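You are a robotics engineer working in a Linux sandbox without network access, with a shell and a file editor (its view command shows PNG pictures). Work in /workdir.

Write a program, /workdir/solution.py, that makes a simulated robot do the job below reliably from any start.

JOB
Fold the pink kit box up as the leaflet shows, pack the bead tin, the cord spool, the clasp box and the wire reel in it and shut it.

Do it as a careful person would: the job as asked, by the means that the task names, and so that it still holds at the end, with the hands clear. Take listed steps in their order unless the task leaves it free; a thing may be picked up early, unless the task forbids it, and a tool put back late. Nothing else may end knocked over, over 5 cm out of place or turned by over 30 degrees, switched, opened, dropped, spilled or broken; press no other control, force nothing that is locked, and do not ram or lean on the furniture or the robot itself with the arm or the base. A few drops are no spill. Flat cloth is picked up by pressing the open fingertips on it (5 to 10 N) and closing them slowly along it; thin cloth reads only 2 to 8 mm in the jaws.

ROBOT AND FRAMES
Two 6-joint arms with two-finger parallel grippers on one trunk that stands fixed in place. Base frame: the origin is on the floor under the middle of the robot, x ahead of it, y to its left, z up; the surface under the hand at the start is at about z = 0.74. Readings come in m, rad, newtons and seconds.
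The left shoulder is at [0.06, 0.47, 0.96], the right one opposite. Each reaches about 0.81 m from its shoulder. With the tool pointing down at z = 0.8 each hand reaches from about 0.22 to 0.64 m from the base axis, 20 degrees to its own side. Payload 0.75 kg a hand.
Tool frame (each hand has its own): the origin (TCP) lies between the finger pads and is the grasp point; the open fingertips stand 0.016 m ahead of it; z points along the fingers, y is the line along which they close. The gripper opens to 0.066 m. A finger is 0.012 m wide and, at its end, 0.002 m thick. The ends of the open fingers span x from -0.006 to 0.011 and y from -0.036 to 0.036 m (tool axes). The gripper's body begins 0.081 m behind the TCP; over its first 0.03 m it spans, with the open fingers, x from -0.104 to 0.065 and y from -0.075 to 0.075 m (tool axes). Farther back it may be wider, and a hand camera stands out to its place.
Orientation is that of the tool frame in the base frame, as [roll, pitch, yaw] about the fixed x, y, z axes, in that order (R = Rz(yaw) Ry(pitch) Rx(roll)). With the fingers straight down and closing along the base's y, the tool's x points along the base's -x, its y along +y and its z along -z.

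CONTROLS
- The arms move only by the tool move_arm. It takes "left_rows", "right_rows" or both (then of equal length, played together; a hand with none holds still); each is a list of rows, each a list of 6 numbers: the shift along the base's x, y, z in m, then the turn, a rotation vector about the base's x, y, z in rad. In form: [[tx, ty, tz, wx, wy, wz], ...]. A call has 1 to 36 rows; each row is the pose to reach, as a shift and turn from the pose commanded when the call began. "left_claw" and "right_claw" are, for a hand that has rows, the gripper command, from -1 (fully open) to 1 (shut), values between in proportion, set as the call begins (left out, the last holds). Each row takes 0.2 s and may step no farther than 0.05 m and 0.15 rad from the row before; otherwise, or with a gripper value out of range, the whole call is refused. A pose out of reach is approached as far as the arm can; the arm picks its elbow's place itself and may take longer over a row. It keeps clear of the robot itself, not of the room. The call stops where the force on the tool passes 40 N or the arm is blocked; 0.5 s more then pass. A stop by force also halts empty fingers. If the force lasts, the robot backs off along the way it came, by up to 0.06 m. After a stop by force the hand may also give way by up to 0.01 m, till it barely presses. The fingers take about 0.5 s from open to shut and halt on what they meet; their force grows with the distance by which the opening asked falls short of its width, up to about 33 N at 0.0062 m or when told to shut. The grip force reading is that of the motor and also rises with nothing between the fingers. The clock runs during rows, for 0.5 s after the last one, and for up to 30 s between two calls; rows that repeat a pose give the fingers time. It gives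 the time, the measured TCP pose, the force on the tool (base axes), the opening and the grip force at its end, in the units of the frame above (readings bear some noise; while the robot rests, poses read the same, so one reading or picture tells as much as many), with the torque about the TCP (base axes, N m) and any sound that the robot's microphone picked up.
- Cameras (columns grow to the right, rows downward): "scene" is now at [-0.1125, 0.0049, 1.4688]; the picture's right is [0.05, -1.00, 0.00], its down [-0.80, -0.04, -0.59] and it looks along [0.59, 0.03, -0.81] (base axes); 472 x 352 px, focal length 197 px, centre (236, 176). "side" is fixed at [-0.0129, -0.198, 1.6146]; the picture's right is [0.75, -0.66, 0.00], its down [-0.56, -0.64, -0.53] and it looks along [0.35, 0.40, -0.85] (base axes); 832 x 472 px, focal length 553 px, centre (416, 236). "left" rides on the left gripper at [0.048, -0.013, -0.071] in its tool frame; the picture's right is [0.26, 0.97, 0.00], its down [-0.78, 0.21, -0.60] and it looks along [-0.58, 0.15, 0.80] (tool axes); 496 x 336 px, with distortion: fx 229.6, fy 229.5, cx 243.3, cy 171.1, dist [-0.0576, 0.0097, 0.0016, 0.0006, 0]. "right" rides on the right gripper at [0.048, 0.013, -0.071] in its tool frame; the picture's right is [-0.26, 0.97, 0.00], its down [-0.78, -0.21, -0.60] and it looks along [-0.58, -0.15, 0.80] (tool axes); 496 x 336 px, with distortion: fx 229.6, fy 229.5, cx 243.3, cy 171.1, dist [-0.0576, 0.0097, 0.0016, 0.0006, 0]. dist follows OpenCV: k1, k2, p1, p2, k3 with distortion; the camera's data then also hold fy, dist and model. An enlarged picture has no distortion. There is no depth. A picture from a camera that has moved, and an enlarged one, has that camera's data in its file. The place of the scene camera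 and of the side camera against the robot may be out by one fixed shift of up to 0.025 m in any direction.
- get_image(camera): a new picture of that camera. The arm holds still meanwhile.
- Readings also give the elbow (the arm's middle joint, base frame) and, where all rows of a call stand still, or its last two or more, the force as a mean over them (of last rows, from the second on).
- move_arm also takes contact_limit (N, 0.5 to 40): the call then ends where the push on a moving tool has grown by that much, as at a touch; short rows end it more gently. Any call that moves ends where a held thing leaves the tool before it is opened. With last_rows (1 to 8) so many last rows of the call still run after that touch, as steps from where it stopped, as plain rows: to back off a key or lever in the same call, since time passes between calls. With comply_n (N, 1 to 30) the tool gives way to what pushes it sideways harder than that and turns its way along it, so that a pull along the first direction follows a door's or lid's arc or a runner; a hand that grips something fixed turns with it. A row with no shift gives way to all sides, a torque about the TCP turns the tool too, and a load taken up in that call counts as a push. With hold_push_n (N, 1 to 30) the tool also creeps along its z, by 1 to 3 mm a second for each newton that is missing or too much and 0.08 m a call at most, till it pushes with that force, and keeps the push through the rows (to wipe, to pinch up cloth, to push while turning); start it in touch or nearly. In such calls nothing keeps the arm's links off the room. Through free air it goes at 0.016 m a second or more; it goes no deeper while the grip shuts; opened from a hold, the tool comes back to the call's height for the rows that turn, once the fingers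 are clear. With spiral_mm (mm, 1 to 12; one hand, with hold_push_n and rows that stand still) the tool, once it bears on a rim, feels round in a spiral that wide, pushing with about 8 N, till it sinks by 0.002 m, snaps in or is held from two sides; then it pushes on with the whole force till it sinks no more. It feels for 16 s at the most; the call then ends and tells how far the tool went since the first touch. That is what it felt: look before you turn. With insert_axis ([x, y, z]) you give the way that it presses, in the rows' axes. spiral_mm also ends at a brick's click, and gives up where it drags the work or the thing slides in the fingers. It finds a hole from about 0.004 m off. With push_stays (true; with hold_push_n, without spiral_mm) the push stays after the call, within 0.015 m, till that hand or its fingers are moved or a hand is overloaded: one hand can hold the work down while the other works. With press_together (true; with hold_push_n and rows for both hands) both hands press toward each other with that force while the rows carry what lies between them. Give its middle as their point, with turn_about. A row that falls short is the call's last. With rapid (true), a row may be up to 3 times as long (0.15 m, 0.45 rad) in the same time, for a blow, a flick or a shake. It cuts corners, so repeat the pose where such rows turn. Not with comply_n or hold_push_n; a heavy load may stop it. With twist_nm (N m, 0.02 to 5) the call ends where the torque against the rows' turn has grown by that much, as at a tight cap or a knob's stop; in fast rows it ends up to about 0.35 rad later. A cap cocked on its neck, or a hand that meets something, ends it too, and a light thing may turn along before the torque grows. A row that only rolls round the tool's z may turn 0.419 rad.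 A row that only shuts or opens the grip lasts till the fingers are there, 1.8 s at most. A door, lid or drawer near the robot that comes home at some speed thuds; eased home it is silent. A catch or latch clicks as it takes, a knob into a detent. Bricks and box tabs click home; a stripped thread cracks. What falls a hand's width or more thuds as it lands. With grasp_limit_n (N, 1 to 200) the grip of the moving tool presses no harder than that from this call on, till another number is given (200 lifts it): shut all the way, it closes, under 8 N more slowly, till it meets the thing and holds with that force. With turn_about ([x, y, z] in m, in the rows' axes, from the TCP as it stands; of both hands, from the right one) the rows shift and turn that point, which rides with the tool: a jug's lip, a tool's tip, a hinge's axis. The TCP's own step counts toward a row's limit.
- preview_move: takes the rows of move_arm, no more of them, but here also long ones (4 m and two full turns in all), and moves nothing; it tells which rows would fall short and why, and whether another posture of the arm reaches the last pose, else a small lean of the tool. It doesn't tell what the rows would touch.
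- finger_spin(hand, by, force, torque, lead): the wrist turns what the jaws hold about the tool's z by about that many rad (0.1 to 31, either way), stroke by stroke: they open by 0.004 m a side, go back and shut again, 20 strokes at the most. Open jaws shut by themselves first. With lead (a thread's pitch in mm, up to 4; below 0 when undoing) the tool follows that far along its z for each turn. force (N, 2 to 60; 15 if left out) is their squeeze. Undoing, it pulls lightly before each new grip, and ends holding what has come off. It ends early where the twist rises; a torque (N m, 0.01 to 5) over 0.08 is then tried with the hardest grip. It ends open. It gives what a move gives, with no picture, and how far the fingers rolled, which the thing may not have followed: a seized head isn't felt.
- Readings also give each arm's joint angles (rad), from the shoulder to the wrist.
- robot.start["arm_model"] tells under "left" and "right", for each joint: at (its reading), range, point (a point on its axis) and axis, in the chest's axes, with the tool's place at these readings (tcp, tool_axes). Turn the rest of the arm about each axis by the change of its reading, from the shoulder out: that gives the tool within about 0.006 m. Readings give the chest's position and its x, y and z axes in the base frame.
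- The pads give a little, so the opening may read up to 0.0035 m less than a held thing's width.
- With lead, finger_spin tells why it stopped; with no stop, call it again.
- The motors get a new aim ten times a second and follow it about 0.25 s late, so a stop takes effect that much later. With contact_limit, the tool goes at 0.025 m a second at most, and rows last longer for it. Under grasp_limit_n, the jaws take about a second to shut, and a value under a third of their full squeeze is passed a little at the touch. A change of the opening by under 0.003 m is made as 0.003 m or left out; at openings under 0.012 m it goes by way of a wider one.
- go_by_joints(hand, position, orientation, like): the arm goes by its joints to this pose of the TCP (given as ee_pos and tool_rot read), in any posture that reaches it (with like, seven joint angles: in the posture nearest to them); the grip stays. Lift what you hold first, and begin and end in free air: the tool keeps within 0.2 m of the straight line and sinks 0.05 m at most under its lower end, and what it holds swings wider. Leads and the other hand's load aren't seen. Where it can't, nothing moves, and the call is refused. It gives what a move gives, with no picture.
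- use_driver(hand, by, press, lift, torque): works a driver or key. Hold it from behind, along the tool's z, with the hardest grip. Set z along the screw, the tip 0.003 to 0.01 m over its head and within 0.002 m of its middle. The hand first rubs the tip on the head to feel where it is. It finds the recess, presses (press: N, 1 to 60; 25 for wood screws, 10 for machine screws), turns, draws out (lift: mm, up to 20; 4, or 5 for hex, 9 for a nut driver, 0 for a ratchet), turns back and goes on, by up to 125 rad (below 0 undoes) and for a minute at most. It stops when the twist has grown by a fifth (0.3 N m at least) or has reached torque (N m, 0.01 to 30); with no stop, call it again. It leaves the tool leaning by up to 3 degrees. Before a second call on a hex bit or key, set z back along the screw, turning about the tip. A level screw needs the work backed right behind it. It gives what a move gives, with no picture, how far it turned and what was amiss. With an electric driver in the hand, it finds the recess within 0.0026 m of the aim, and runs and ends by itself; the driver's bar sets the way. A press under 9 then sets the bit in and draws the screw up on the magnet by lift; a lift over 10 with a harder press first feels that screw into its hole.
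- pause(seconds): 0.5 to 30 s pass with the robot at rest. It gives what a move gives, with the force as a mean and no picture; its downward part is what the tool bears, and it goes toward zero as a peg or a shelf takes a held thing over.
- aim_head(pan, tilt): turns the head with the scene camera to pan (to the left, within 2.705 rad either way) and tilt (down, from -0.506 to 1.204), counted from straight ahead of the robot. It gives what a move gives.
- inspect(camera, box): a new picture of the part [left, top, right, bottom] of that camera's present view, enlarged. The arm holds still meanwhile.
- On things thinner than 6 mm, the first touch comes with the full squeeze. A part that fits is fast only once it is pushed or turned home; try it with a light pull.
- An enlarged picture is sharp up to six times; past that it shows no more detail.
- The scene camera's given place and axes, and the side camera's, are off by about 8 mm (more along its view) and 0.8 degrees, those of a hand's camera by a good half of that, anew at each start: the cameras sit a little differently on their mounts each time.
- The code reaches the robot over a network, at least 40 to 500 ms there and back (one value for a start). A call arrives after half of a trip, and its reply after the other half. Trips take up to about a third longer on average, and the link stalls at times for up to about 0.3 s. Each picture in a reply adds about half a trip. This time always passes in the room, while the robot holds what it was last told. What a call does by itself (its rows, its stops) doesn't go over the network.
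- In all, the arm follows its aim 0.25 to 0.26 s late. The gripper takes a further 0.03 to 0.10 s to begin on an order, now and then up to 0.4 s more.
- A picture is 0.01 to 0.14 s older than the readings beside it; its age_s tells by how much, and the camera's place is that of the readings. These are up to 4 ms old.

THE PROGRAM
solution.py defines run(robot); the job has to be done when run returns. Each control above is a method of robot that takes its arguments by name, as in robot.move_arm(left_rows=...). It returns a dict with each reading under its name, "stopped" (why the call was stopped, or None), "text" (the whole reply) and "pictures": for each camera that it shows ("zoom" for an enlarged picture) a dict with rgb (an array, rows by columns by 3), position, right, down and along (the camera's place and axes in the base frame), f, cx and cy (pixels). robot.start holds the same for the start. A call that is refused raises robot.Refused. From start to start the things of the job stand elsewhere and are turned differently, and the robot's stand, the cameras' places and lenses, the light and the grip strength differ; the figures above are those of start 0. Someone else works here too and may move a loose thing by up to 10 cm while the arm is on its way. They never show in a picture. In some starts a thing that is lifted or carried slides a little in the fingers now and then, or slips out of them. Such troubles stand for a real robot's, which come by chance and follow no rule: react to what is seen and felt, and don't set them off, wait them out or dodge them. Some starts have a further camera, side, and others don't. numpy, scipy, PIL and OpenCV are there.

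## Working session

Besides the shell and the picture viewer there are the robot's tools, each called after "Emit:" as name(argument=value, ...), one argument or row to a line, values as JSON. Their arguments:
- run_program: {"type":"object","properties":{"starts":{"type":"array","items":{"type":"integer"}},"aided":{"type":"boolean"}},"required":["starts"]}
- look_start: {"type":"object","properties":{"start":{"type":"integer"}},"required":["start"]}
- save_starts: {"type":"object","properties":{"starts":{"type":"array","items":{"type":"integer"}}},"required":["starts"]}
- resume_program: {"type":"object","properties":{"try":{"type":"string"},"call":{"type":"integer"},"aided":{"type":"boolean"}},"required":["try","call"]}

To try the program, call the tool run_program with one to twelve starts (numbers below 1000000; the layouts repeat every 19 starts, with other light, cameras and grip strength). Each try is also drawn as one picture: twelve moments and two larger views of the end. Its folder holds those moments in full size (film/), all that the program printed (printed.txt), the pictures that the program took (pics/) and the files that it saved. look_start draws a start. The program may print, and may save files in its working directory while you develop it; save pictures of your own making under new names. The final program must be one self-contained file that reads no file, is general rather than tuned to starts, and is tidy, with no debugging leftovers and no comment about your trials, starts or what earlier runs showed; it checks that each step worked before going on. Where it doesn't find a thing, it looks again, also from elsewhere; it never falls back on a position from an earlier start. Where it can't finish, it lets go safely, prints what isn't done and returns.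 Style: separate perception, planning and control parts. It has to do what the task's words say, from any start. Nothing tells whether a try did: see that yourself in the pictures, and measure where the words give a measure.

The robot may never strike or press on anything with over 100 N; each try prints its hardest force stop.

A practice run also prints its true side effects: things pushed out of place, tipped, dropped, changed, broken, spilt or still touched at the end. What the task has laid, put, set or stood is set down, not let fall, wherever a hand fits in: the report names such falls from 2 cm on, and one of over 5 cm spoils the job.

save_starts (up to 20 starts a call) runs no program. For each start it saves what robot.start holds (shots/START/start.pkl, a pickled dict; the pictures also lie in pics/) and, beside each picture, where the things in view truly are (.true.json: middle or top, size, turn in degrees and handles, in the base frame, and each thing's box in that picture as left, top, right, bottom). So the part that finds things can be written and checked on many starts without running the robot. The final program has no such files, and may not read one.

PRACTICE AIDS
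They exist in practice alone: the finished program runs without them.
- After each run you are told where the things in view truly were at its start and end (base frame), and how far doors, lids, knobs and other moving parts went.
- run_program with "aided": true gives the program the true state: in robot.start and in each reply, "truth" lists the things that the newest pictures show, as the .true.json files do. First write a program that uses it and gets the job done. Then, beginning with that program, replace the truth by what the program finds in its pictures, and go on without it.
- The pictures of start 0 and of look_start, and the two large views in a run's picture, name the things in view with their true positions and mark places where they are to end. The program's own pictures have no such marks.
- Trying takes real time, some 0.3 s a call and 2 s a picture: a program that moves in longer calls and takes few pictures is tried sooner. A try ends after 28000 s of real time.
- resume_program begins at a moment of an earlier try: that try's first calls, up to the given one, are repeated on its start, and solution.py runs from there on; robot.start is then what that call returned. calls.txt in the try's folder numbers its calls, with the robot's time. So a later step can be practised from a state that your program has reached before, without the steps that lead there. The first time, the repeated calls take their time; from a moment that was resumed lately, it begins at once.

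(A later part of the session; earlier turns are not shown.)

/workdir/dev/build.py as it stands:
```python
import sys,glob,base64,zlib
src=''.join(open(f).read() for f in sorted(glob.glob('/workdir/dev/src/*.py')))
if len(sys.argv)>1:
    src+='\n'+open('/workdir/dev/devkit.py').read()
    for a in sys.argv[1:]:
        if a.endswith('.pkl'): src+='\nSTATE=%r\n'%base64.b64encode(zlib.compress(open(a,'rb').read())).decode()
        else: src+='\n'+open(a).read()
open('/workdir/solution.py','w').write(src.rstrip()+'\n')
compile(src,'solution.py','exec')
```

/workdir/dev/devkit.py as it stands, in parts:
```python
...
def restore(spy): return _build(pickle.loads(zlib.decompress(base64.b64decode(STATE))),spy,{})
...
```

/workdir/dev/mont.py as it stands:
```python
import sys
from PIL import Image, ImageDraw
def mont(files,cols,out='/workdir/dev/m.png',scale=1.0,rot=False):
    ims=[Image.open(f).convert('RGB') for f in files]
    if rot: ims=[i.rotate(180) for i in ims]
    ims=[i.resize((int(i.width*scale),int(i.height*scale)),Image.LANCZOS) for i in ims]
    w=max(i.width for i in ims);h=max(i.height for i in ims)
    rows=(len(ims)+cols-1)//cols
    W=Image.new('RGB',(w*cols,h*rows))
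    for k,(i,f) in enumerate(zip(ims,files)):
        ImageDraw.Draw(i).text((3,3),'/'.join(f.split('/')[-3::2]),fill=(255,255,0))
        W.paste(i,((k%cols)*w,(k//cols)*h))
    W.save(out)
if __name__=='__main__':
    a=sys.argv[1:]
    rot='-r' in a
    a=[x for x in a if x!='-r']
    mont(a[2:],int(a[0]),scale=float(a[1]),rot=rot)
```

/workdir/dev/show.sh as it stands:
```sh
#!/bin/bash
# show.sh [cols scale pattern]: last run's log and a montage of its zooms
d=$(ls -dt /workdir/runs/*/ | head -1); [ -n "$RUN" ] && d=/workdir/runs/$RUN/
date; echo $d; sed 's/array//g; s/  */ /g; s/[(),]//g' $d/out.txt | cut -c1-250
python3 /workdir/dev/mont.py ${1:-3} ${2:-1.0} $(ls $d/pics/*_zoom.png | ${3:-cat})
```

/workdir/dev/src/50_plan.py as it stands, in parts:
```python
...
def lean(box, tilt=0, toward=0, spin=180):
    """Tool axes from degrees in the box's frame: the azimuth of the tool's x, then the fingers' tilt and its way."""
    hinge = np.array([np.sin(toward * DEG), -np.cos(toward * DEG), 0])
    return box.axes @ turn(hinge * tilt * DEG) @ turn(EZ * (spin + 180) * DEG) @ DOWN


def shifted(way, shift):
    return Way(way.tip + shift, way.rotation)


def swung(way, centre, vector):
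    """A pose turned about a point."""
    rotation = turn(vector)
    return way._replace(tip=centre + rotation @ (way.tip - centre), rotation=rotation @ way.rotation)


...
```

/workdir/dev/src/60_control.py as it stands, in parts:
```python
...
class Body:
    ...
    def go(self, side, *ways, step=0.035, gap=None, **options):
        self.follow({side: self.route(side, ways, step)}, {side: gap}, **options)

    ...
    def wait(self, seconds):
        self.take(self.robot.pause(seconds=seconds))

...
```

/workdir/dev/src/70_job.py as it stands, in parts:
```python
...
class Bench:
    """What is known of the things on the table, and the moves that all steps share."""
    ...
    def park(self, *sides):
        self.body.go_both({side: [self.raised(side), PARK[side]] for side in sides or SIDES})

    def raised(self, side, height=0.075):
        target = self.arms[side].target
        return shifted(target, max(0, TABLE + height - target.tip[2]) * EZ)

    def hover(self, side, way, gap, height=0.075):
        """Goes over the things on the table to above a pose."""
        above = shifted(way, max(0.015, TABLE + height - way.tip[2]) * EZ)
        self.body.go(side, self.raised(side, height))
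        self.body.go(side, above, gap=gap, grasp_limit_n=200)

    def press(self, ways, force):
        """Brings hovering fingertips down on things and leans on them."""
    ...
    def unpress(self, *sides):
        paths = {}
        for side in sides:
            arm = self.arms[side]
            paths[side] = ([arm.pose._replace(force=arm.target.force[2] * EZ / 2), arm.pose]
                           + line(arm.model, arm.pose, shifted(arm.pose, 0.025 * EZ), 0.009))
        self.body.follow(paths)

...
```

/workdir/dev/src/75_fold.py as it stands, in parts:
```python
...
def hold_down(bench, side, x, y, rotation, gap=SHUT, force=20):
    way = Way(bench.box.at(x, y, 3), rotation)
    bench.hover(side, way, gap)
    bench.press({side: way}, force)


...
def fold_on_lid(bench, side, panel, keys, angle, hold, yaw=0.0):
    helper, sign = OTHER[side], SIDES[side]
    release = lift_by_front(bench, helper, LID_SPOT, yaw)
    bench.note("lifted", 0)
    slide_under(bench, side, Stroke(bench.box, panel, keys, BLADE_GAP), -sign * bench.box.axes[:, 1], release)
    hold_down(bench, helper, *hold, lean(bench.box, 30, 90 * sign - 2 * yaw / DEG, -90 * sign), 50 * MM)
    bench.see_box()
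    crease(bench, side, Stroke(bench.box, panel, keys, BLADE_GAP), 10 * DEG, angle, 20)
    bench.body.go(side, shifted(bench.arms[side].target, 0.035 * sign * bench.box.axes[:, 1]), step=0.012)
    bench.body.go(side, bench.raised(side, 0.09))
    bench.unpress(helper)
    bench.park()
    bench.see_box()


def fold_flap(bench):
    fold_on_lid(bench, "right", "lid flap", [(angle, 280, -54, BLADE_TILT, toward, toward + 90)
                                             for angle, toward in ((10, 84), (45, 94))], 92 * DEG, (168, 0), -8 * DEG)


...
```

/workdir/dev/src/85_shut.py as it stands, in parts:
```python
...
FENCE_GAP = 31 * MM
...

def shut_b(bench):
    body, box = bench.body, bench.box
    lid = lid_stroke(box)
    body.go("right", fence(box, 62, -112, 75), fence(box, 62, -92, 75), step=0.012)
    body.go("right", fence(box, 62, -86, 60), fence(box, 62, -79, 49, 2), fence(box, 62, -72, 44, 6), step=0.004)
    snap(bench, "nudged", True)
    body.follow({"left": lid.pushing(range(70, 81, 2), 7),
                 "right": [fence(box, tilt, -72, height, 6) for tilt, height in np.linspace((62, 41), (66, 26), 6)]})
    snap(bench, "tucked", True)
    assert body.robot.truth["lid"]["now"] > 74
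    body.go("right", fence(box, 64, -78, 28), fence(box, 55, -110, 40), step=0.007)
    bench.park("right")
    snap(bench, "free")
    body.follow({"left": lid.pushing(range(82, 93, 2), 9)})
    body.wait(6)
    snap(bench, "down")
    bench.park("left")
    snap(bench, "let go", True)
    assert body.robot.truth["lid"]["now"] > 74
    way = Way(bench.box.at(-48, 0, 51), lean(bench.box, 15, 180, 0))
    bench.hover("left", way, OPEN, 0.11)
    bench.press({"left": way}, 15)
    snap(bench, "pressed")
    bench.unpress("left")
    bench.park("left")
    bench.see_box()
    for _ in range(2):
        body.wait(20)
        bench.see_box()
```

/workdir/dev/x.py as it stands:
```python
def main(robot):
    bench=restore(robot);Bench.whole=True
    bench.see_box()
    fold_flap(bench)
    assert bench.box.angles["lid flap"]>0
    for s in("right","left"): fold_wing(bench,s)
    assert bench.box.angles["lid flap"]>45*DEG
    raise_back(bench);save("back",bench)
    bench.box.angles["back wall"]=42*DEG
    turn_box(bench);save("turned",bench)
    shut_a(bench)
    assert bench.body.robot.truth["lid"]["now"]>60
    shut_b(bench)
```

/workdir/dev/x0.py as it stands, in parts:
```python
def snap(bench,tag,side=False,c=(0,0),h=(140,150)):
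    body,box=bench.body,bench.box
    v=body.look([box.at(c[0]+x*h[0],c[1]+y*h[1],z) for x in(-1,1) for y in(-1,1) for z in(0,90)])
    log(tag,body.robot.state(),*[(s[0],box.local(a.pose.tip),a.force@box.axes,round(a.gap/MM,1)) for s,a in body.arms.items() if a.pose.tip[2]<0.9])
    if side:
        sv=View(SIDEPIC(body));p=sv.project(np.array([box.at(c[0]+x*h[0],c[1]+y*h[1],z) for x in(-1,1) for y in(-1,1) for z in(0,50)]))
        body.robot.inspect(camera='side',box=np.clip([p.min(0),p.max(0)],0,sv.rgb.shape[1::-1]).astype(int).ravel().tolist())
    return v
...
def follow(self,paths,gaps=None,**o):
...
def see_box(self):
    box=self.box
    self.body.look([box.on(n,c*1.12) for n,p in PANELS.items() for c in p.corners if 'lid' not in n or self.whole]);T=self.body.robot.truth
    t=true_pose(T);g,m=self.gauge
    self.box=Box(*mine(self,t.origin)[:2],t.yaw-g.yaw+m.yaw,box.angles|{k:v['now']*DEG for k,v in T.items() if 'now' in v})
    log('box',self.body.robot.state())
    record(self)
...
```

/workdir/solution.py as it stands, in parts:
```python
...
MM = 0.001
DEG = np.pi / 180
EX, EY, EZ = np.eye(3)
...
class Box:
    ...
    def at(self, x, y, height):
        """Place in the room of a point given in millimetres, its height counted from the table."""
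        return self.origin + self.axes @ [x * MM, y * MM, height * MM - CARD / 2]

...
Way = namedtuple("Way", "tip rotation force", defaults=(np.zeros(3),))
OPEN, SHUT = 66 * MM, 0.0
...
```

```bash
cd /workdir && for r in 042 043 047; do grep -h "lf=" runs/${r}_start7/out.txt | head -4 | sed 's/array//g; s/  */ /g' | cut -c1-230; done; sed -n '333,348p' runs/062_start7/calls.txt | cut -c1-150; python3 dev/mont.py 3 0.6 $(ls runs/062_start7/pics/*_zoom.png | sed -n '2,7p')
```

```text
box [333 t632] iw=99 lbe=83 ls=89 l=3 lf=10 rbe=91 rs=89 [0.302, 0.005, 0.744] 1.0 tilt 1
lid flap 7 N 100 [336 t641] iw=99 lbe=83 ls=89 lf=75 rbe=91 rs=89 [0.295, 0.02, 0.742] -4.0 tilt 0 ('l', ([175.5, 12.3, 3.5]), ([-0.7, -1.2, 16.2]), 0.0) ('r', ([256.4, -42.7, 43.2]), ([-3.2, -7.4, -1.7]), 57.0)
box [333 t630] iw=99 lbe=83 ls=89 l=3 lf=15 rbe=91 rs=89 [0.31, 0.004, 0.742] 2.0 tilt 0
lid flap 7 N 95 [336 t638] iw=99 lbe=83 ls=89 lf=96 rbe=91 rs=89 [0.309, 0.004, 0.742] 2.0 tilt 0 ('l', ([178.9, -28.3, 6. ]), ([-1.5, 1.1, 17.1]), 50.6) ('r', ([256.8, -38.1, 52.2]), ([-3.2, -7. , -0.2]), 57.0)
box [362 t686] iw=99 lbe=83 llw=2 ls=89 lf=55 rbe=91 rlw=19 rs=89 [0.31, 0.006, 0.742] 0.0 tilt 0
right lid wing 5 N 151 [365 t696] iw=99 lbe=83 llw=2 ls=89 lf=55 rbe=91 rlw=150 rs=89 [0.31, 0.007, 0.742] 0.0 tilt 0 ('l', ([183.9, 11.3, 5.8]), ([-3.1, 1.5, 16.6]), 50.2) ('r', ([198.3, -39.8, 38.7]), ([-5. , -5.8, 4.4]), 56.3)
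box [333 t630] iw=98 lbe=83 llw=1 ls=89 l=2 lf=15 rbe=91 rs=89 [0.311, 0.005, 0.744] 0.0 tilt 2
lid flap 7 N 163 [336 t639] iw=98 lbe=83 llw=1 ls=89 lf=159 rbe=91 rs=89 [0.309, 0.009, 0.742] -1.0 tilt 0 ('l', ([170.7, 1. , 5.9]), ([ 2.6, -3.3, 14.8]), 50.6) ('r', ([219.7, -31.9, 38.5]), ([ 8.3, 5.2, -1.5]), 56.0)
box [362 t683] iw=98 lbe=83 llw=16 ls=89 lf=94 rbe=91 rlw=2 rs=89 [0.312, 0.001, 0.742] 0.0 tilt 0
left lid wing 5 N 155 [365 t692] iw=98 lbe=83 llw=154 ls=89 lf=94 rbe=91 rlw=2 rs=89 [0.312, 0.001, 0.742] 0.0 tilt 0 ('l', ([196.7, 37.5, 37.7]), ([-5.8, 7.3, 3.5]), 55.7) ('r', ([182.6, -11.7, 4.9]), ([ 1.1, 0.6, 17.8]), 50.6)
333 629.4 s move_arm
334 629.7 s inspect
335 631.9 s move_arm
336 632.8 s move_arm
337 633.8 s move_arm
338 634.8 s move_arm
339 640.6 s pause
340 640.9 s inspect
341 643.6 s move_arm
342 645.0 s move_arm
343 646.2 s move_arm
344 648.0 s move_arm
345 653.0 s move_arm
346 653.3 s inspect
347 654.5 s move_arm
348 658.5 s move_arm
```

View /workdir/dev/m.png

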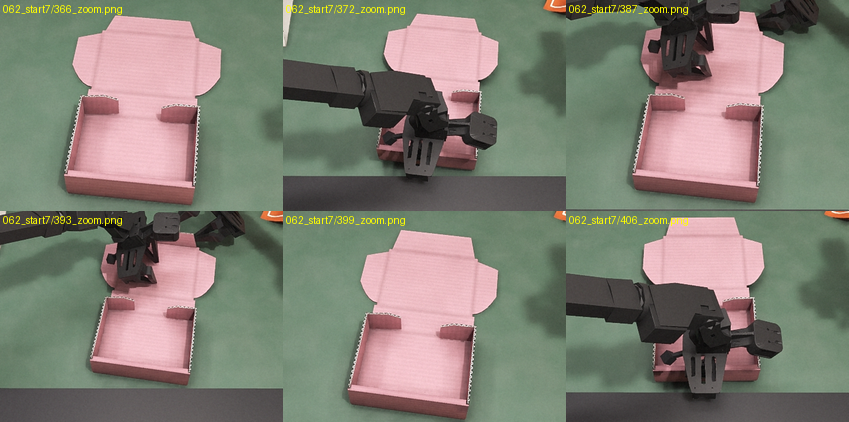

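```bash
cd /workdir && python3 - <<'E'
p='dev/src/75_fold.py';s=open(p).read()
s=s.replace('''    hold_down(bench, helper, *hold, lean(bench.box, 30, 90 * sign - 2 * yaw / DEG, -90 * sign), 50 * MM)''','''    toward = 90 * sign - 2 * yaw / DEG
    hold_down(bench, helper, *hold, lean(bench.box, 30, toward, toward + 180), 50 * MM)''')
s=s.replace("92 * DEG, (168, 0)","98 * DEG, (168, 0)")
open(p,'w').write(s)
E
python3 dev/build.py dev/x0.py dev/x.py runs/041_start7/ck_tray.pkl
```

```text
(no output)
```

Emit:
resume_program(
  try="041_start7",
  call=313,
  aided=true,
)

```text
start 7: the program ran to its end; ended at 868 s after 145 calls; force stops 0; side effects: kit board was pushed out of place; kit box lid is still touched; kit box flap is still touched; picture: runs/063_start7/film.png
truly, at the start (base frame, m): pink kit box middle [0.348, 0.189, 0.741], turned -125.0 degrees; bead tin middle [0.381, -0.132, 0.759], turned -5.0 degrees; pink kit box inside top [0.349, 0.188, 0.743], turned -125.0 degrees; cord spool middle [0.302, -0.125, 0.759], turned -5.0 degrees; clasp box middle [0.294, -0.204, 0.759], turned -5.0 degrees; wire reel middle [0.374, -0.212, 0.758], turned -5.0 degrees; pink kit box right side middle [0.284, 0.099, 0.741], turned to 0.0 degrees (shut 90.0, open 0.0); pink kit box right back ear middle [0.361, 0.044, 0.741], turned to 0.0 degrees (shut 90.0, open 0.0); pink kit box back wall middle [0.425, 0.134, 0.741], turned to -0.0 degrees (shut 90.0, open 0.0); goods board middle [0.338, -0.168, 0.745], turned -5.0 degrees; pink kit box right front ear middle [0.204, 0.155, 0.741], turned to -0.0 degrees (shut 90.0, open 0.0); pink kit box front wall middle [0.27, 0.244, 0.741], turned to -0.0 degrees (shut 90.0, open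 0.0); pink kit box right lid wing middle [0.443, -0.002, 0.741], turned to 0.0 degrees (shut 90.0, open 0.0); pink kit box wall top middle [0.248, 0.259, 0.741], turned to -0.0 degrees (shut 90.0, open 0.0); pink kit box lid middle [0.499, 0.081, 0.741], turned to 0.0 degrees (shut 90.0, open 0.0); pink kit box left side middle [0.411, 0.278, 0.741], turned to 0.0 degrees (shut 90.0, open 0.0)
truly, at the end (base frame, m): pink kit box middle [0.356, 0.035, 0.741], turned -1.0 degrees; bead tin middle [0.367, -0.331, 0.759], turned -5.0 degrees; pink kit box inside top [0.356, 0.037, 0.743], turned -1.0 degrees; cord spool middle [0.287, -0.324, 0.759], turned -5.0 degrees; clasp box middle [0.28, -0.404, 0.759], turned -5.0 degrees; wire reel middle [0.36, -0.41, 0.758], turned -5.0 degrees; pink kit box lid middle [0.356, 0.042, 0.808], turned to 72.2 degrees (shut 90.0, open 0.0); pink kit box wall top middle [0.354, -0.033, 0.789], turned to 80.1 degrees (shut 90.0, open 0.0); pink kit box lid flap middle [0.355, -0.027, 0.81], turned to 88.3 degrees (shut 90.0, open 0.0); pink kit box front wall middle [0.354, -0.036, 0.765], turned to 90.5 degrees (shut 90.0, open 0.0); pink kit box inner wall middle [0.355, -0.029, 0.766], turned to 98.9 degrees (shut 90.0, open 0.0); pink kit box left front ear middle [0.297, -0.032, 0.766], turned to 90.1 degrees (shut 90.0, open 0.0); pink kit box back wall middle [0.358, 0.106, 0.765], turned to 90.6 degrees (shut 90.0, open 0.0); pink kit box left lid wing middle [0.274, 0.036, 0.792], turned to 88.3 degrees (shut 90.0, open 0.0); pink kit box left back ear middle [0.297, 0.104, 0.765], turned to 90.2 degrees (shut 90.0, open 0.0); pink kit box right lid wing middle [0.439, 0.032, 0.792], turned to 87.5 degrees (shut 90.0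, open 0.0)
truly, parts that move: pink kit box right side turns from 90 (shut) to 0 (open) degrees: 0 at the start, 0 to 88.9 on the way, 88.8 at the end; pink kit box right back ear turns from 90 (shut) to 0 (open) degrees: 0 at the start, 0 to 91.4 on the way, 91 at the end; pink kit box back wall turns from 90 (shut) to 0 (open) degrees: -0 at the start, -1.2 to 90.6 on the way, 90.6 at the end; pink kit box right front ear turns from 90 (shut) to 0 (open) degrees: -0 at the start, -0 to -0 on the way, -0 at the end; pink kit box front wall turns from 90 (shut) to 0 (open) degrees: -0 at the start, -0 to 90.5 on the way, 90.5 at the end; pink kit box right lid wing turns from 90 (shut) to 0 (open) degrees: 0 at the start, 0 to 149.2 on the way, 87.5 at the end; pink kit box wall top turns from 90 (shut) to 0 (open) degrees: -0 at the start, -0 to 81 on the way, 80.1 at the end; pink kit box lid turns from 90 (shut) to 0 (open) degrees: 0 at the start, -0.2 to 74.2 on the way, 72.2 at the end
EXC
```

```bash
cd /workdir && dev/show.sh 4 0.45 "tail -n 16" | cut -c1-220
```

```text
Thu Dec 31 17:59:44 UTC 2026
/workdir/runs/063_start7/
box [314 t0] fw=90 iw=99 lbe=83 lfe=90 ls=89 rbe=91 rs=89 wt=80 [0.374 0.013 0.742] -6.0 tilt 0
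lifted 0 [320 t609] fw=90 iw=100 lbe=83 lfe=90 ls=89 rbe=91 rs=89 wt=81 [0.309 0.004 0.757] -7.0 tilt 4 'l' [-71.2 9.5 34.1] [ 3.2 -6.1 -3.2] 8.6
box [334 t630] iw=99 lbe=83 llw=1 ls=89 l=2 lf=15 rbe=91 rs=89 [0.311 0.006 0.742] -7.0 tilt 1
lid flap 4 N 99 [338 t639] iw=99 lbe=83 llw=1 ls=89 lf=98 rbe=91 rs=89 [0.31 0.008 0.742] -8.0 tilt 0 'l' [171.9 -0.3 5.8] [ 0.5 -1.2 16.5] 50.6 'r' [253.1 -37.3 52.3] [ 9.8 3.5 -3.5] 56.6
box [344 t651] fw=90 iw=99 lbe=83 lfe=90 ls=89 rbe=91 rs=89 wt=80 [0.31 0.008 0.742] -8.0 tilt 0
lifted 0 [350 t662] bw=-1 fw=90 iw=100 lbe=83 lfe=90 ls=89 rbe=91 rs=89 wt=81 [0.31 0.004 0.757] 1.0 tilt 4 'l' [-70.8 10.3 32.8] [-2.4 4.3 1.4] 8.6
box [364 t682] iw=99 lbe=83 llw=2 ls=89 lf=56 rbe=91 rlw=18 rs=89 [0.311 0.004 0.742] 1.0 tilt 0
right lid wing 4 N 153 [367 t692] iw=99 lbe=83 llw=2 ls=89 lf=56 rbe=91 rlw=149 rs=89 [0.312 0.007 0.742] 1.0 tilt 0 'l' [182.  14.6 5.8] [-1.5 0.7 17.4] 50.6 'r' [199.5 -40.3 37.5] [-3.6 -6.4 5.1] 56.3
box [373 t704] iw=99 lbe=83 lfe=90 llw=2 ls=89 rbe=91 rlw=88 rs=89 wt=80 [0.312 0.007 0.742] 1.0 tilt 0
lifted 0 [379 t715] bw=-1 fw=90 iw=100 lbe=83 lfe=90 ls=89 rbe=91 rs=89 wt=81 [0.311 0.005 0.757] 0.0 tilt 4 'r' [-70.8 -8.7 31.6] [ 2.6 6.8 -2.4] 8.6
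box [393 t736] iw=99 lbe=83 llw=13 ls=89 lf=56 rbe=91 rlw=88 rs=89 [0.312 0.003 0.742] 0.0 tilt 0
left lid wing 4 N 152 [396 t746] iw=99 lbe=83 llw=151 ls=89 lf=56 rbe=91 rlw=88 rs=89 [0.312 0.003 0.742] 0.0 tilt 0 'l' [198.3 40.3 37.8] [-4.6 6.8 3.5] 55.7 'r' [180.3 -10.9 5. ] [ 2.2 3.3 18. ] 50.6
box [402 t758] iw=99 lbe=83 lfe=90 llw=88 ls=89 rbe=91 rlw=88 rs=89 wt=80 [0.313 0.003 0.742] 0.0 tilt 0
box [421 t790] fw=90 iw=99 lbe=83 lfe=90 ls=89 l=3 rbe=91 rlw=88 rs=89 wt=80 [0.35 -0.025 0.741] 1.0 tilt 0
back 0 [424 t801] bw=88 fw=90 iw=99 lbe=89 lfe=90 ls=89 l=3 rbe=91 rlw=88 wt=80 [0.349 -0.025 0.741] 1.0 tilt 0 'l' [-4.8 6.8 5.2] [-0.5 -1.2 15.4] 50.6 'r' [ 44.3 -67.8 91.7] [ 7.9 2.9 -5.2] 56.0
box [429 t815] fw=90 iw=99 lfe=90 llw=88 ls=89 rbe=91 rlw=88 rs=89 wt=80 [0.349 -0.025 0.741] 1.0 tilt 0
CHECKPOINT back call 429
box [436 t830] bw=42 fw=90 iw=100 lbe=85 lfe=90 ls=89 lf=56 rbe=91 rs=89 wt=80 [0.345 0.035 0.741] 90.0 tilt 0
CHECKPOINT turned call 436
lid 20 [441 t845] bw=91 fw=90 iw=100 lfe=90 llw=88 l=19 lf=56 rlw=88 rs=89 wt=80 [0.345 0.035 0.742] 90.0 tilt 1 'l' [ 52.8 1.6 112.4] [6.  4.4 1. ] 65.9 'r' [-69.4 1.1 31.2] [0.3 0.1 8.6] 8.6
fence [445 t850] bw=91 fw=90 iw=99 lbe=90 lfe=90 llw=88 l=14 lf=56 rlw=88 wt=80 [0.35 0.037 0.754] 90.0 tilt 10 'l' [ 50.5 2.6 112.9] [5.3 2.9 1.6] 65.9 'r' [-69.  -2.8 42.2] [-0.4 -1.1 1.3] 30.7
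lid 58 [447 t854] bw=91 fw=90 iw=99 lbe=90 lfe=90 llw=88 l=58 lf=56 rlw=88 wt=80 [0.352 0.032 0.742] 90.0 tilt 0 'l' [24.7 -0.  78.4] [6.7 2.6 2.7] 65.9 'r' [-70.  -4.  41.9] [-0.6 -0.9 1.4] 30.7
box [450 t858] bw=90 fw=90 iw=99 lbe=90 lfe=90 llw=88 l=65 lf=56 rbe=91 wt=80 [0.351 0.027 0.741] 90.0 tilt 0
CHECKPOINT ajar call 450
nudged [453 t864] bw=87 fw=90 iw=99 lbe=89 lfe=90 llw=88 l=74 lf=85 rlw=88 wt=80 [0.351 0.036 0.741] 90.0 tilt 0 'l' [28.6 8.1 69.2] [3.3 2.  1.7] 65.9 'r' [-62.1 0.5 59.3] [-6.4 2.9 3.6] 30.4
tucked [457 t867] bw=91 fw=90 iw=99 lbe=90 lfe=90 llw=88 l=72 lf=88 rlw=88 wt=80 [0.356 0.035 0.741] 89.0 tilt 0 'l' [20.8 0.5 69. ] [15.5 8.6 21.4] 65.9 'r' [-67.3 -5.9 44.3] [-12.4 3.1 6.7] 30.4
Traceback most recent call last:
 File "solution.py" line 1290 in run
 try: mainSpyrobot
 ~~~~^^^^^^^^^^^^
 File "solution.py" line 1398 in main
 shut_bbench
 ~~~~~~^^^^^^^
 File "solution.py" line 1227 in shut_b
 assert body.robot.truth["lid"]["now"] > 74
 ^^^^^^^^^^^^^^^^^^^^^^^^^^^^^^^^^^^
AssertionError
```

```bash
cd /workdir; python3 dev/mont.py 2 0.75 $(ls runs/063_start7/pics/*_zoom.png | tail -n 4)
```

```text
(no output)
```

View /workdir/dev/m.png

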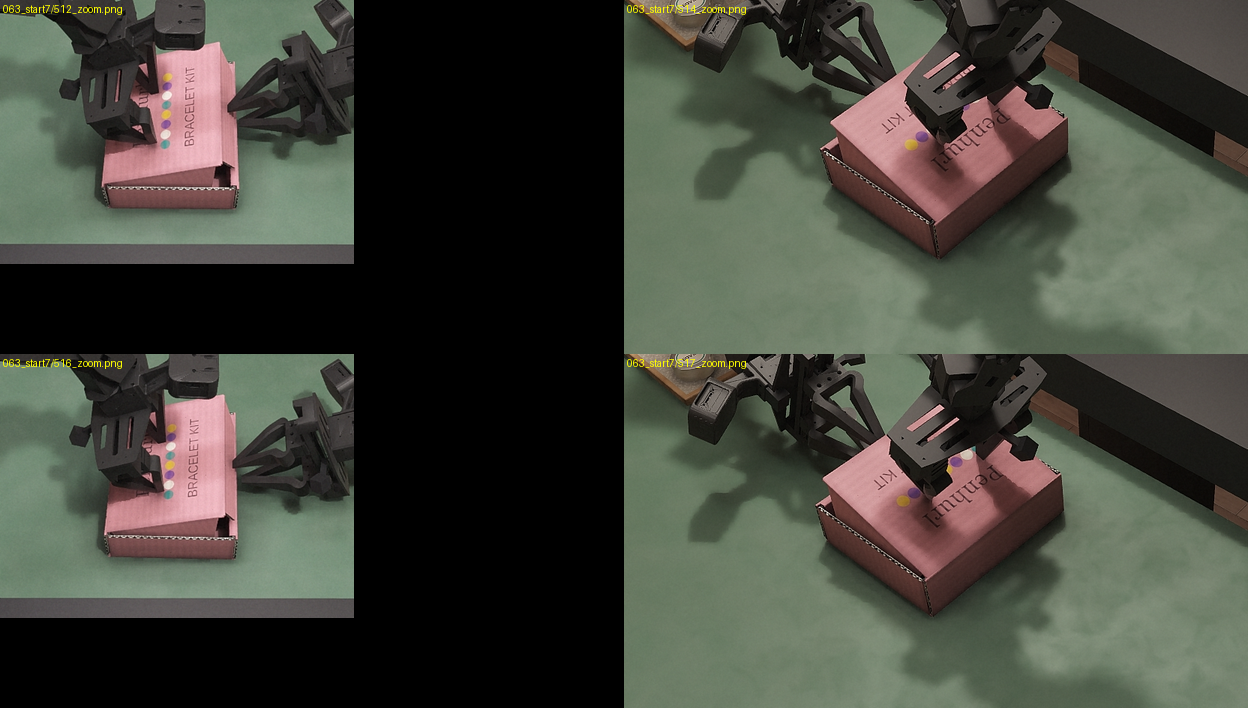

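```bash
cd /workdir && python3 - <<'E'
p='dev/src/85_shut.py';s=open(p).read()
s=s[:s.index('def shut_b')]+'''TUCK_GAP = 36 * MM


def tuck_way(box, point, push=0):
    """Pose with the right hand's upper fingertip at a point; the lower one stops at the front wall."""
    rotation = lean(box, 63, 0, 90)
    return Way(point - rotation[:, 1] * TUCK_GAP / 2, rotation, push * box.axes[:, 0])


def shut_b(bench):
    body, box = bench.body, bench.box
    over, on = (tuck_way(box, box.on("lid flap", MM * np.array([275, 0, depth]))) for depth in (-16, 3))
    body.go("right", shifted(over, -0.03 * box.axes[:, 0]), over, step=0.012, gap=TUCK_GAP)
    body.go("right", on, step=0.004)
    snap(bench, "held", True)
    stop = Way(box.at(79, 0, 36), lean(box, 25, 180, 0))
    body.go("left", bench.raised("left", 0.09), step=0.005)
    body.go("left", Way(box.at(90, 0, 75), stop.rotation), shifted(stop, 0.009 * box.axes[:, 0]), step=0.012)
    body.go("left", stop, step=0.004)
    snap(bench, "stop", True)
    body.follow({"left": [stop._replace(force=-push * box.axes[:, 0]) for push in np.linspace(0, 7, 9)],
                 "right": [tuck_way(box, box.at(x, 0, height), push) for x, height, push
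                           in np.linspace((-68, 87, 1), (-57, 73, 8), 8)] + [tuck_way(box, box.at(-55, 0, 72), 10)]})
    snap(bench, "nudged", True)
    body.go("right", tuck_way(box, box.at(-55, 0, 50), 10), step=0.003)
    snap(bench, "tucked", True)
    body.follow({"left": [stop._replace(force=-push * box.axes[:, 0]) for push in (5, 2, 0)],
                 "right": [tuck_way(box, box.at(x, 0, height), push) for x, height, push
                           in ((-57, 52, 6), (-61, 53, 3), (-66, 55, 0), (-74, 58, 0), (-90, 64, 0))]})
    bench.park("right")
    body.go("left", shifted(stop, 0.008 * box.axes[:, 0]))
    bench.see_box()
    way = Way(bench.box.at(-35, 0, 51), lean(bench.box, 15, 180, 0))
    bench.hover("left", way, OPEN, 0.11)
    assert body.robot.truth["lid"]["now"] > 73
    body.go("left", shifted(way, 0.035 * EZ))
    body.go("left", shifted(way, 0.01 * EZ), step=0.004)
    bench.press({"left": way}, 15)
    body.wait(6)
    snap(bench, "pressed")
    bench.unpress("left")
    bench.park("left")
    bench.see_box()
    for _ in range(2):
        body.wait(20)
        bench.see_box()
    snap(bench, "end", True)
'''
open(p,'w').write(s)
E
cat > dev/x.py <<'E'
def main(robot):
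    bench=restore(robot);Bench.whole=True
    bench.see_box()
    assert bench.body.robot.truth["lid"]["now"]>60
    shut_b(bench)
E
python3 dev/build.py dev/x0.py dev/x.py runs/063_start7/ck_ajar.pkl
```

```text
(no output)
```

Emit:
resume_program(
  try="063_start7",
  call=450,
  aided=true,
)

```text
start 7: the program ran to its end; ended at 877 s after 15 calls; force stops 1, the hardest at 40 N; side effects: kit board was pushed out of place; kit box front is still touched; kit box roll is still touched; kit box back is still touched; picture: runs/064_start7/film.png
truly, at the start (base frame, m): pink kit box middle [0.348, 0.189, 0.741], turned -125.0 degrees; bead tin middle [0.381, -0.132, 0.759], turned -5.0 degrees; pink kit box inside top [0.349, 0.188, 0.743], turned -125.0 degrees; cord spool middle [0.302, -0.125, 0.759], turned -5.0 degrees; clasp box middle [0.294, -0.204, 0.759], turned -5.0 degrees; wire reel middle [0.374, -0.212, 0.758], turned -5.0 degrees; pink kit box right side middle [0.284, 0.099, 0.741], turned to 0.0 degrees (shut 90.0, open 0.0); pink kit box right back ear middle [0.361, 0.044, 0.741], turned to 0.0 degrees (shut 90.0, open 0.0); pink kit box back wall middle [0.425, 0.134, 0.741], turned to -0.0 degrees (shut 90.0, open 0.0); goods board middle [0.338, -0.168, 0.745], turned -5.0 degrees; pink kit box right front ear middle [0.204, 0.155, 0.741], turned to -0.0 degrees (shut 90.0, open 0.0); pink kit box front wall middle [0.27, 0.244, 0.741], turned to -0.0 degrees (shut 90.0, open 0.0); pink kit box right lid wing middle [0.443, -0.002, 0.741], turned to 0.0 degrees (shut 90.0, open 0.0); pink kit box wall top middle [0.248, 0.259, 0.741], turned to -0.0 degrees (shut 90.0, open 0.0); pink kit box lid middle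 [0.499, 0.081, 0.741], turned to 0.0 degrees (shut 90.0, open 0.0); pink kit box left side middle [0.411, 0.278, 0.741], turned to 0.0 degrees (shut 90.0, open 0.0)
truly, at the end (base frame, m): pink kit box middle [0.356, 0.036, 0.742], turned 1.0 degrees; bead tin middle [0.367, -0.331, 0.759], turned -5.0 degrees; pink kit box inside top [0.356, 0.038, 0.743], turned 1.0 degrees; cord spool middle [0.287, -0.324, 0.759], turned -5.0 degrees; clasp box middle [0.28, -0.404, 0.759], turned -5.0 degrees; wire reel middle [0.36, -0.41, 0.758], turned -5.0 degrees; pink kit box wall top middle [0.357, -0.032, 0.789], turned to 79.7 degrees (shut 90.0, open 0.0); pink kit box back wall middle [0.355, 0.107, 0.765], turned to 90.5 degrees (shut 90.0, open 0.0); pink kit box front wall middle [0.357, -0.036, 0.765], turned to 90.5 degrees (shut 90.0, open 0.0); pink kit box inner wall middle [0.357, -0.028, 0.766], turned to 99.3 degrees (shut 90.0, open 0.0); pink kit box right back ear middle [0.416, 0.104, 0.765], turned to 92.0 degrees (shut 90.0, open 0.0); pink kit box left back ear middle [0.295, 0.103, 0.765], turned to 90.0 degrees (shut 90.0, open 0.0); pink kit box lid middle [0.356, 0.064, 0.839], turned to 40.1 degrees (shut 90.0, open 0.0); pink kit box left front ear middle [0.299, -0.033, 0.766], turned to 90.2 degrees (shut 90.0, open 0.0); pink kit box lid flap middle [0.357, 0.002, 0.887], turned to 56.7 degrees (shut 90.0, open 0.0); pink kit box right lid wing middle [0.439, 0.049, 0.83], turned to 87.5 degrees (shut 90.0, open 0.0)
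truly, parts that move: pink kit box right side turns from 90 (shut) to 0 (open) degrees: 0 at the start, 0 to 88.9 on the way, 88.8 at the end; pink kit box right back ear turns from 90 (shut) to 0 (open) degrees: 0 at the start, 0 to 93.2 on the way, 92 at the end; pink kit box back wall turns from 90 (shut) to 0 (open) degrees: -0 at the start, -1.2 to 90.6 on the way, 90.5 at the end; pink kit box right front ear turns from 90 (shut) to 0 (open) degrees: -0 at the start, -0 to -0 on the way, -0 at the end; pink kit box front wall turns from 90 (shut) to 0 (open) degrees: -0 at the start, -0 to 90.6 on the way, 90.5 at the end; pink kit box right lid wing turns from 90 (shut) to 0 (open) degrees: 0 at the start, 0 to 149.2 on the way, 87.5 at the end; pink kit box wall top turns from 90 (shut) to 0 (open) degrees: -0 at the start, -0 to 81 on the way, 79.7 at the end; pink kit box lid turns from 90 (shut) to 0 (open) degrees: 0 at the start, -0.2 to 67.1 on the way, 40.1 at the end
EXC
```

```bash
cd /workdir && dev/show.sh 4 0.45 "tail -n 16" | cut -c1-220
```

```text
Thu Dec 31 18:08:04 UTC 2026
/workdir/runs/064_start7/
box [451 t0] bw=90 fw=90 iw=99 lbe=90 lfe=90 llw=88 l=65 lf=56 rbe=91 wt=80 [0.351 0.027 0.741] 90.0 tilt 0
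held [454 t863] bw=90 fw=90 iw=99 lbe=90 lfe=90 llw=88 l=66 lf=64 rbe=91 wt=80 [0.351 0.027 0.741] 90.0 tilt 0 'l' [27.6 8.1 70.2] [2.8 1.9 2.1] 65.9 'r' [-77.2 -1.2 72.1] [-4.7 3.3 3.2] 35.5
stop [460 t870] bw=89 fw=90 iw=99 lbe=90 lfe=90 llw=88 l=67 lf=62 rbe=91 wt=80 [0.351 0.029 0.741] 90.0 tilt 0 'l' [80.3 1.  35.1] [3.5 3.4 1.7] 65.9 'r' [-75.8 -1.6 72.9] [-3.1 2.2 2.5] 35.5
nudged [463 t874] bw=91 fw=91 iw=99 lbe=92 lfe=90 l=40 lf=57 rbe=92 rlw=88 wt=80 [0.353 0.031 0.741] 90.0 tilt 0 'l' [80.8 -2.1 36.5] [10.6 -0.1 -0.1] 65.9 'r' [-61.4 -2.6 63.8] [-18.  4.5 10.6] 35.2
 >> 465 stopped in row 8 right hand: the force on the tool passed its limit at 40 N the readings are from after the stop; the commanded pose is now the measured one
Traceback most recent call last:
 File "solution.py" line 1308 in run
 try: mainSpyrobot
 ~~~~^^^^^^^^^^^^
 File "solution.py" line 1408 in main
 shut_bbench
 ~~~~~~^^^^^^^
 File "solution.py" line 1242 in shut_b
 body.go"right" tuck_waybox box.at-55 0 50 10 step=0.003
 ~~~~~~~^^^^^^^^^^^^^^^^^^^^^^^^^^^^^^^^^^^^^^^^^^^^^^^^^^^^^^^^^^^^
 File "solution.py" line 731 in go
 self.follow{side: self.routeside ways step} {side: gap} **options
 ~~~~~~~~~~~^^^^^^^^^^^^^^^^^^^^^^^^^^^^^^^^^^^^^^^^^^^^^^^^^^^^^^^^^^^^^^
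 File "solution.py" line 1367 in follow
 _followselfpathsgaps**o
 ~~~~~~~^^^^^^^^^^^^^^^^^^^^^
 File "solution.py" line 700 in follow
 played = self.play{side: poses[:MOST_ROWS] for side poses in aims.items} options carrying
 File "solution.py" line 723 in play
 raise Failedf"a move was cut short: {why}"
<run_path>.Failed: a move was cut short: stopped in row 8 right hand: the force on the tool passed its limit at 40 N the readings are from after the stop; the commanded pose is now the measured one
```

```bash
cd /workdir && ls runs/064_start7/film; python3 dev/mont.py 3 0.6 $(ls runs/064_start7/pics/*_zoom.png | tail -n 6)
```

```text
00_596s.png
01_629s.png
02_629s.png
03_662s.png
04_697s.png
05_734s.png
06_734s.png
07_774s.png
08_815s.png
09_858s.png
10_858s.png
11_877s.png
```

View /workdir/dev/m.png

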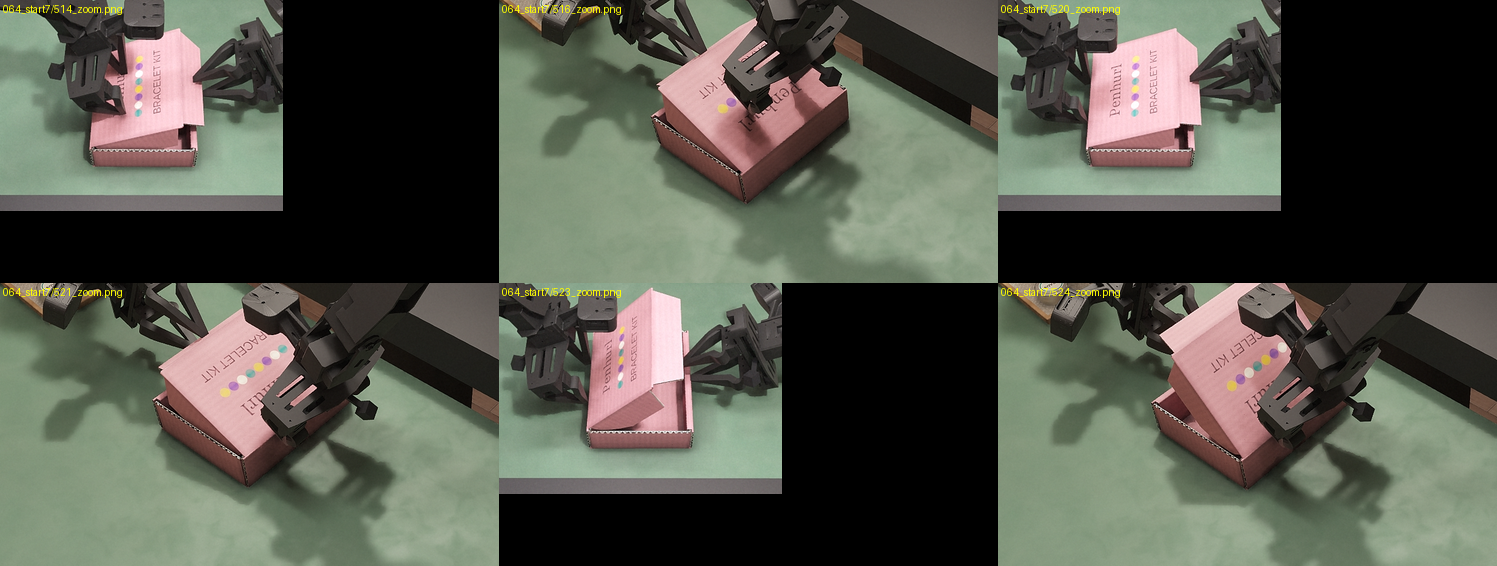

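```bash
cd /workdir && python3 - <<'E'
p='dev/src/85_shut.py';s=open(p).read()
s=s[:s.index('TUCK_GAP =')]+'''def tuck_way(box, point, push=0):
    """Pose with the right hand's lower fingertip at a point of the flap and its upper one over the lid."""
    rotation = lean(box, 45, 0, 90)
    return Way(point + rotation[:, 1] * FENCE_GAP / 2, rotation, push * box.axes[:, 0])


def shut_b(bench):
    body, box = bench.body, bench.box
    over, on = (tuck_way(box, box.on("lid flap", MM * np.array([279, 0, depth]))) for depth in (-16, 2))
    body.go("right", shifted(over, -0.03 * box.axes[:, 0]), over, step=0.012)
    body.go("right", on, step=0.004)
    snap(bench, "held", True)
    stop = Way(box.at(78, 0, 36), lean(box, 35, 180, 0))
    body.go("left", bench.raised("left", 0.09), step=0.005)
    body.go("left", Way(box.at(90, 0, 75), stop.rotation), shifted(stop, 0.009 * box.axes[:, 0]), step=0.012)
    body.go("left", stop, step=0.004)
    snap(bench, "stop")

    def bent(lid, flap, push):
        folded = box.folded({"back wall": 90 * DEG, "lid": lid * DEG, "lid flap": flap * DEG})
        return tuck_way(box, folded.on("lid flap", MM * np.array([279, 0, -1.4])), push)
    body.follow({"left": [stop._replace(force=-push * box.axes[:, 0]) for push in (2, 4, 6)],
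                 "right": [bent(65, flap, push) for flap, push in ((78, 2), (93, 4), (107, 6))]})
    snap(bench, "nudged")
    body.follow({"right": [bent(lid, 107, 6) for lid in (67, 69, 71, 73, 75, 77)]})
    snap(bench, "tucked")
    tucked = bench.arms["right"].target
    upper = tucked.tip + tucked.rotation[:, 1] * FENCE_GAP / 2
    body.follow({"left": [stop._replace(force=-push * box.axes[:, 0]) for push in (4, 2, 0)],
                 "right": [swung(tucked._replace(force=tucked.force * max(0, 1 - angle / 18)), upper, angle * DEG * box.axes[:, 1])
                           for angle in (6, 12, 18, 25, 32, 39, 45)]})
    snap(bench, "upright", True)
    body.go("left", shifted(stop, 0.03 * box.axes[:, 0]))
    bench.park("left")
    bench.see_box()
    assert body.robot.truth["lid"]["now"] > 73
    way = Way(bench.box.at(-48, 0, 51), lean(bench.box, 5, 180, 90))
    body.go("right", shifted(way, 0.01 * EZ), step=0.004)
    bench.press({"right": way}, 12)
    body.wait(6)
    snap(bench, "pressed")
    bench.unpress("right")
    bench.park("right")
    bench.see_box()
    for _ in range(2):
        body.wait(20)
        bench.see_box()
    snap(bench, "end", True)
'''
open(p,'w').write(s)
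E
python3 dev/build.py dev/x0.py dev/x.py runs/063_start7/ck_ajar.pkl
```

```text
(no output)
```

Emit:
resume_program(
  try="063_start7",
  call=450,
  aided=true,
)

```text
start 7: the program ran to its end; ended at 947 s after 36 calls; force stops 0; side effects: kit board was pushed out of place; picture: runs/065_start7/film.png
truly, at the start (base frame, m): pink kit box middle [0.348, 0.189, 0.741], turned -125.0 degrees; bead tin middle [0.381, -0.132, 0.759], turned -5.0 degrees; pink kit box inside top [0.349, 0.188, 0.743], turned -125.0 degrees; cord spool middle [0.302, -0.125, 0.759], turned -5.0 degrees; clasp box middle [0.294, -0.204, 0.759], turned -5.0 degrees; wire reel middle [0.374, -0.212, 0.758], turned -5.0 degrees; pink kit box right side middle [0.284, 0.099, 0.741], turned to 0.0 degrees (shut 90.0, open 0.0); pink kit box right back ear middle [0.361, 0.044, 0.741], turned to 0.0 degrees (shut 90.0, open 0.0); pink kit box back wall middle [0.425, 0.134, 0.741], turned to -0.0 degrees (shut 90.0, open 0.0); goods board middle [0.338, -0.168, 0.745], turned -5.0 degrees; pink kit box right front ear middle [0.204, 0.155, 0.741], turned to -0.0 degrees (shut 90.0, open 0.0); pink kit box front wall middle [0.27, 0.244, 0.741], turned to -0.0 degrees (shut 90.0, open 0.0); pink kit box right lid wing middle [0.443, -0.002, 0.741], turned to 0.0 degrees (shut 90.0, open 0.0); pink kit box wall top middle [0.248, 0.259, 0.741], turned to -0.0 degrees (shut 90.0, open 0.0); pink kit box lid middle [0.499, 0.081, 0.741], turned to 0.0 degrees (shut 90.0, open 0.0); pink kit box left side middle [0.411, 0.278, 0.741], turned to 0.0 degrees (shut 90.0, open 0.0)
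truly, at the end (base frame, m): pink kit box middle [0.35, 0.021, 0.742], turned -1.0 degrees; bead tin middle [0.367, -0.331, 0.759], turned -5.0 degrees; cord spool middle [0.287, -0.324, 0.759], turned -5.0 degrees; clasp box middle [0.28, -0.404, 0.759], turned -5.0 degrees; wire reel middle [0.36, -0.41, 0.758], turned -5.0 degrees; goods board middle [0.323, -0.367, 0.745], turned -5.0 degrees; pink kit box back wall middle [0.351, 0.093, 0.765], turned to 87.4 degrees (shut 90.0, open 0.0); pink kit box wall top middle [0.349, -0.048, 0.789], turned to 80.4 degrees (shut 90.0, open 0.0); pink kit box front wall middle [0.349, -0.051, 0.765], turned to 89.5 degrees (shut 90.0, open 0.0); pink kit box right back ear middle [0.411, 0.088, 0.765], turned to 89.4 degrees (shut 90.0, open 0.0); pink kit box inner wall middle [0.349, -0.044, 0.766], turned to 98.6 degrees (shut 90.0, open 0.0); pink kit box lid flap middle [0.349, -0.04, 0.766], turned to 85.6 degrees (shut 90.0, open 0.0); pink kit box lid middle [0.35, 0.028, 0.787], turned to 94.1 degrees (shut 90.0, open 0.0); pink kit box left lid wing middle [0.268, 0.026, 0.769], turned to 88.3 degrees (shut 90.0, open 0.0); pink kit box left side middle [0.264, 0.022, 0.765], turned to 89.6 degrees (shut 90.0, open 0.0); pink kit box right lid wing middle [0.433, 0.024, 0.769], turned to 87.7 degrees (shut 90.0, open 0.0)
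truly, parts that move: pink kit box right side turns from 90 (shut) to 0 (open) degrees: 0 at the start, 0 to 89.6 on the way, 89.6 at the end; pink kit box right back ear turns from 90 (shut) to 0 (open) degrees: 0 at the start, 0 to 91.8 on the way, 89.4 at the end; pink kit box back wall turns from 90 (shut) to 0 (open) degrees: -0 at the start, -0 to 90.5 on the way, 87.4 at the end; pink kit box right front ear turns from 90 (shut) to 0 (open) degrees: -0 at the start, -0 to -0 on the way, -0 at the end; pink kit box front wall turns from 90 (shut) to 0 (open) degrees: -0 at the start, -0 to 89.6 on the way, 89.5 at the end; pink kit box right lid wing turns from 90 (shut) to 0 (open) degrees: 0 at the start, 0 to 87.7 on the way, 87.7 at the end; pink kit box wall top turns from 90 (shut) to 0 (open) degrees: -0 at the start, -0 to 80.5 on the way, 80.4 at the end; pink kit box lid turns from 90 (shut) to 0 (open) degrees: 0 at the start, 0 to 94.1 on the way, 94.1 at the end
```

```bash
cd /workdir && dev/show.sh 4 0.45 "tail -n 16" | cut -c1-220
```

```text
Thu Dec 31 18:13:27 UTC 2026
/workdir/runs/065_start7/
box [451 t0] bw=90 fw=90 iw=99 lbe=90 llw=88 ls=89 l=65 lf=56 rbe=91 rlw=88 wt=80 [0.351 0.027 0.741] 90.0 tilt 0
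held [454 t863] bw=90 fw=90 iw=99 lbe=90 llw=88 ls=89 l=66 lf=64 rbe=91 rlw=88 wt=80 [0.351 0.027 0.741] 90.0 tilt 0 'l' [27.5 8.  70.2] [2.7 1.9 2.1] 65.9 'r' [-61.6 -0.8 97.8] [-5.  3.6 2.3] 30.7
stop [460 t870] bw=89 fw=90 iw=99 lbe=90 llw=88 ls=89 l=67 lf=63 rbe=91 rlw=88 wt=80 [0.351 0.028 0.741] 90.0 tilt 0 'l' [79.4 0.4 35.4] [4.1 3.1 1.2] 65.9 'r' [-59.9 -1.4 98.3] [-3.2 2.6 2.9] 30.7
nudged [462 t872] bw=87 fw=90 iw=99 lbe=89 llw=88 l=65 lf=119 rbe=91 rlw=88 rs=89 wt=80 [0.349 0.023 0.741] 90.0 tilt 0 'l' [75.4 2.3 36.5] [6.4 1.9 0.3] 65.9 'r' [-39.5 2.4 90. ] [-7.3 2.  2.9] 30.7
tucked [464 t875] bw=87 fw=90 iw=99 lbe=89 llw=88 l=78 lf=123 rbe=91 rlw=88 rs=89 wt=80 [0.348 0.022 0.741] 90.0 tilt 0 'l' [74.1 2.5 37.1] [6.2 1.1 1.2] 65.9 'r' [-42.4 3.7 65.1] [-1.8 -2.1 3.8] 31.4
upright [466 t877] bw=88 fw=90 iw=99 lbe=89 llw=88 l=79 lf=94 rbe=91 rlw=88 rs=89 wt=80 [0.351 0.021 0.741] 89.0 tilt 0 'l' [79.4 -1.3 34.9] [ 0.  -0.6 0.6] 65.9 'r' [-49.7 0.2 73.5] [-5.3 4.3 3.1] 30.7
box [470 t885] bw=86 fw=90 iw=99 llw=88 ls=89 l=81 lf=92 rbe=90 rlw=88 rs=89 wt=80 [0.351 0.021 0.741] 89.0 tilt 0
pressed [477 t898] bw=89 fw=90 iw=99 llw=88 ls=90 l=94 lf=86 rbe=92 rlw=88 rs=90 wt=80 [0.35 0.021 0.741] 89.0 tilt 0 'r' [-48.4 0.6 47. ] [ 0.3 -0.5 12.1] 30.7
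box [480 t903] bw=87 fw=90 iw=99 lbe=89 llw=88 ls=90 l=94 lf=86 rbe=89 wt=80 [0.35 0.021 0.742] 89.0 tilt 0
box [482 t924] bw=87 fw=90 iw=99 lbe=89 llw=88 ls=90 l=94 lf=86 rbe=89 wt=80 [0.35 0.021 0.742] 89.0 tilt 0
box [484 t946] bw=87 fw=90 iw=99 lbe=89 llw=88 ls=90 l=94 lf=86 rbe=89 wt=80 [0.35 0.021 0.742] 89.0 tilt 0
end [485 t946] bw=87 fw=90 iw=99 lbe=89 llw=88 ls=90 l=94 lf=86 rbe=89 wt=80 [0.35 0.021 0.742] 89.0 tilt 0
```

```bash
cd /workdir; cp -r dev/src dev/src_065; python3 dev/mont.py 2 0.75 $(ls runs/065_start7/pics/*_zoom.png | tail -n 2)
```

```text
(no output)
```

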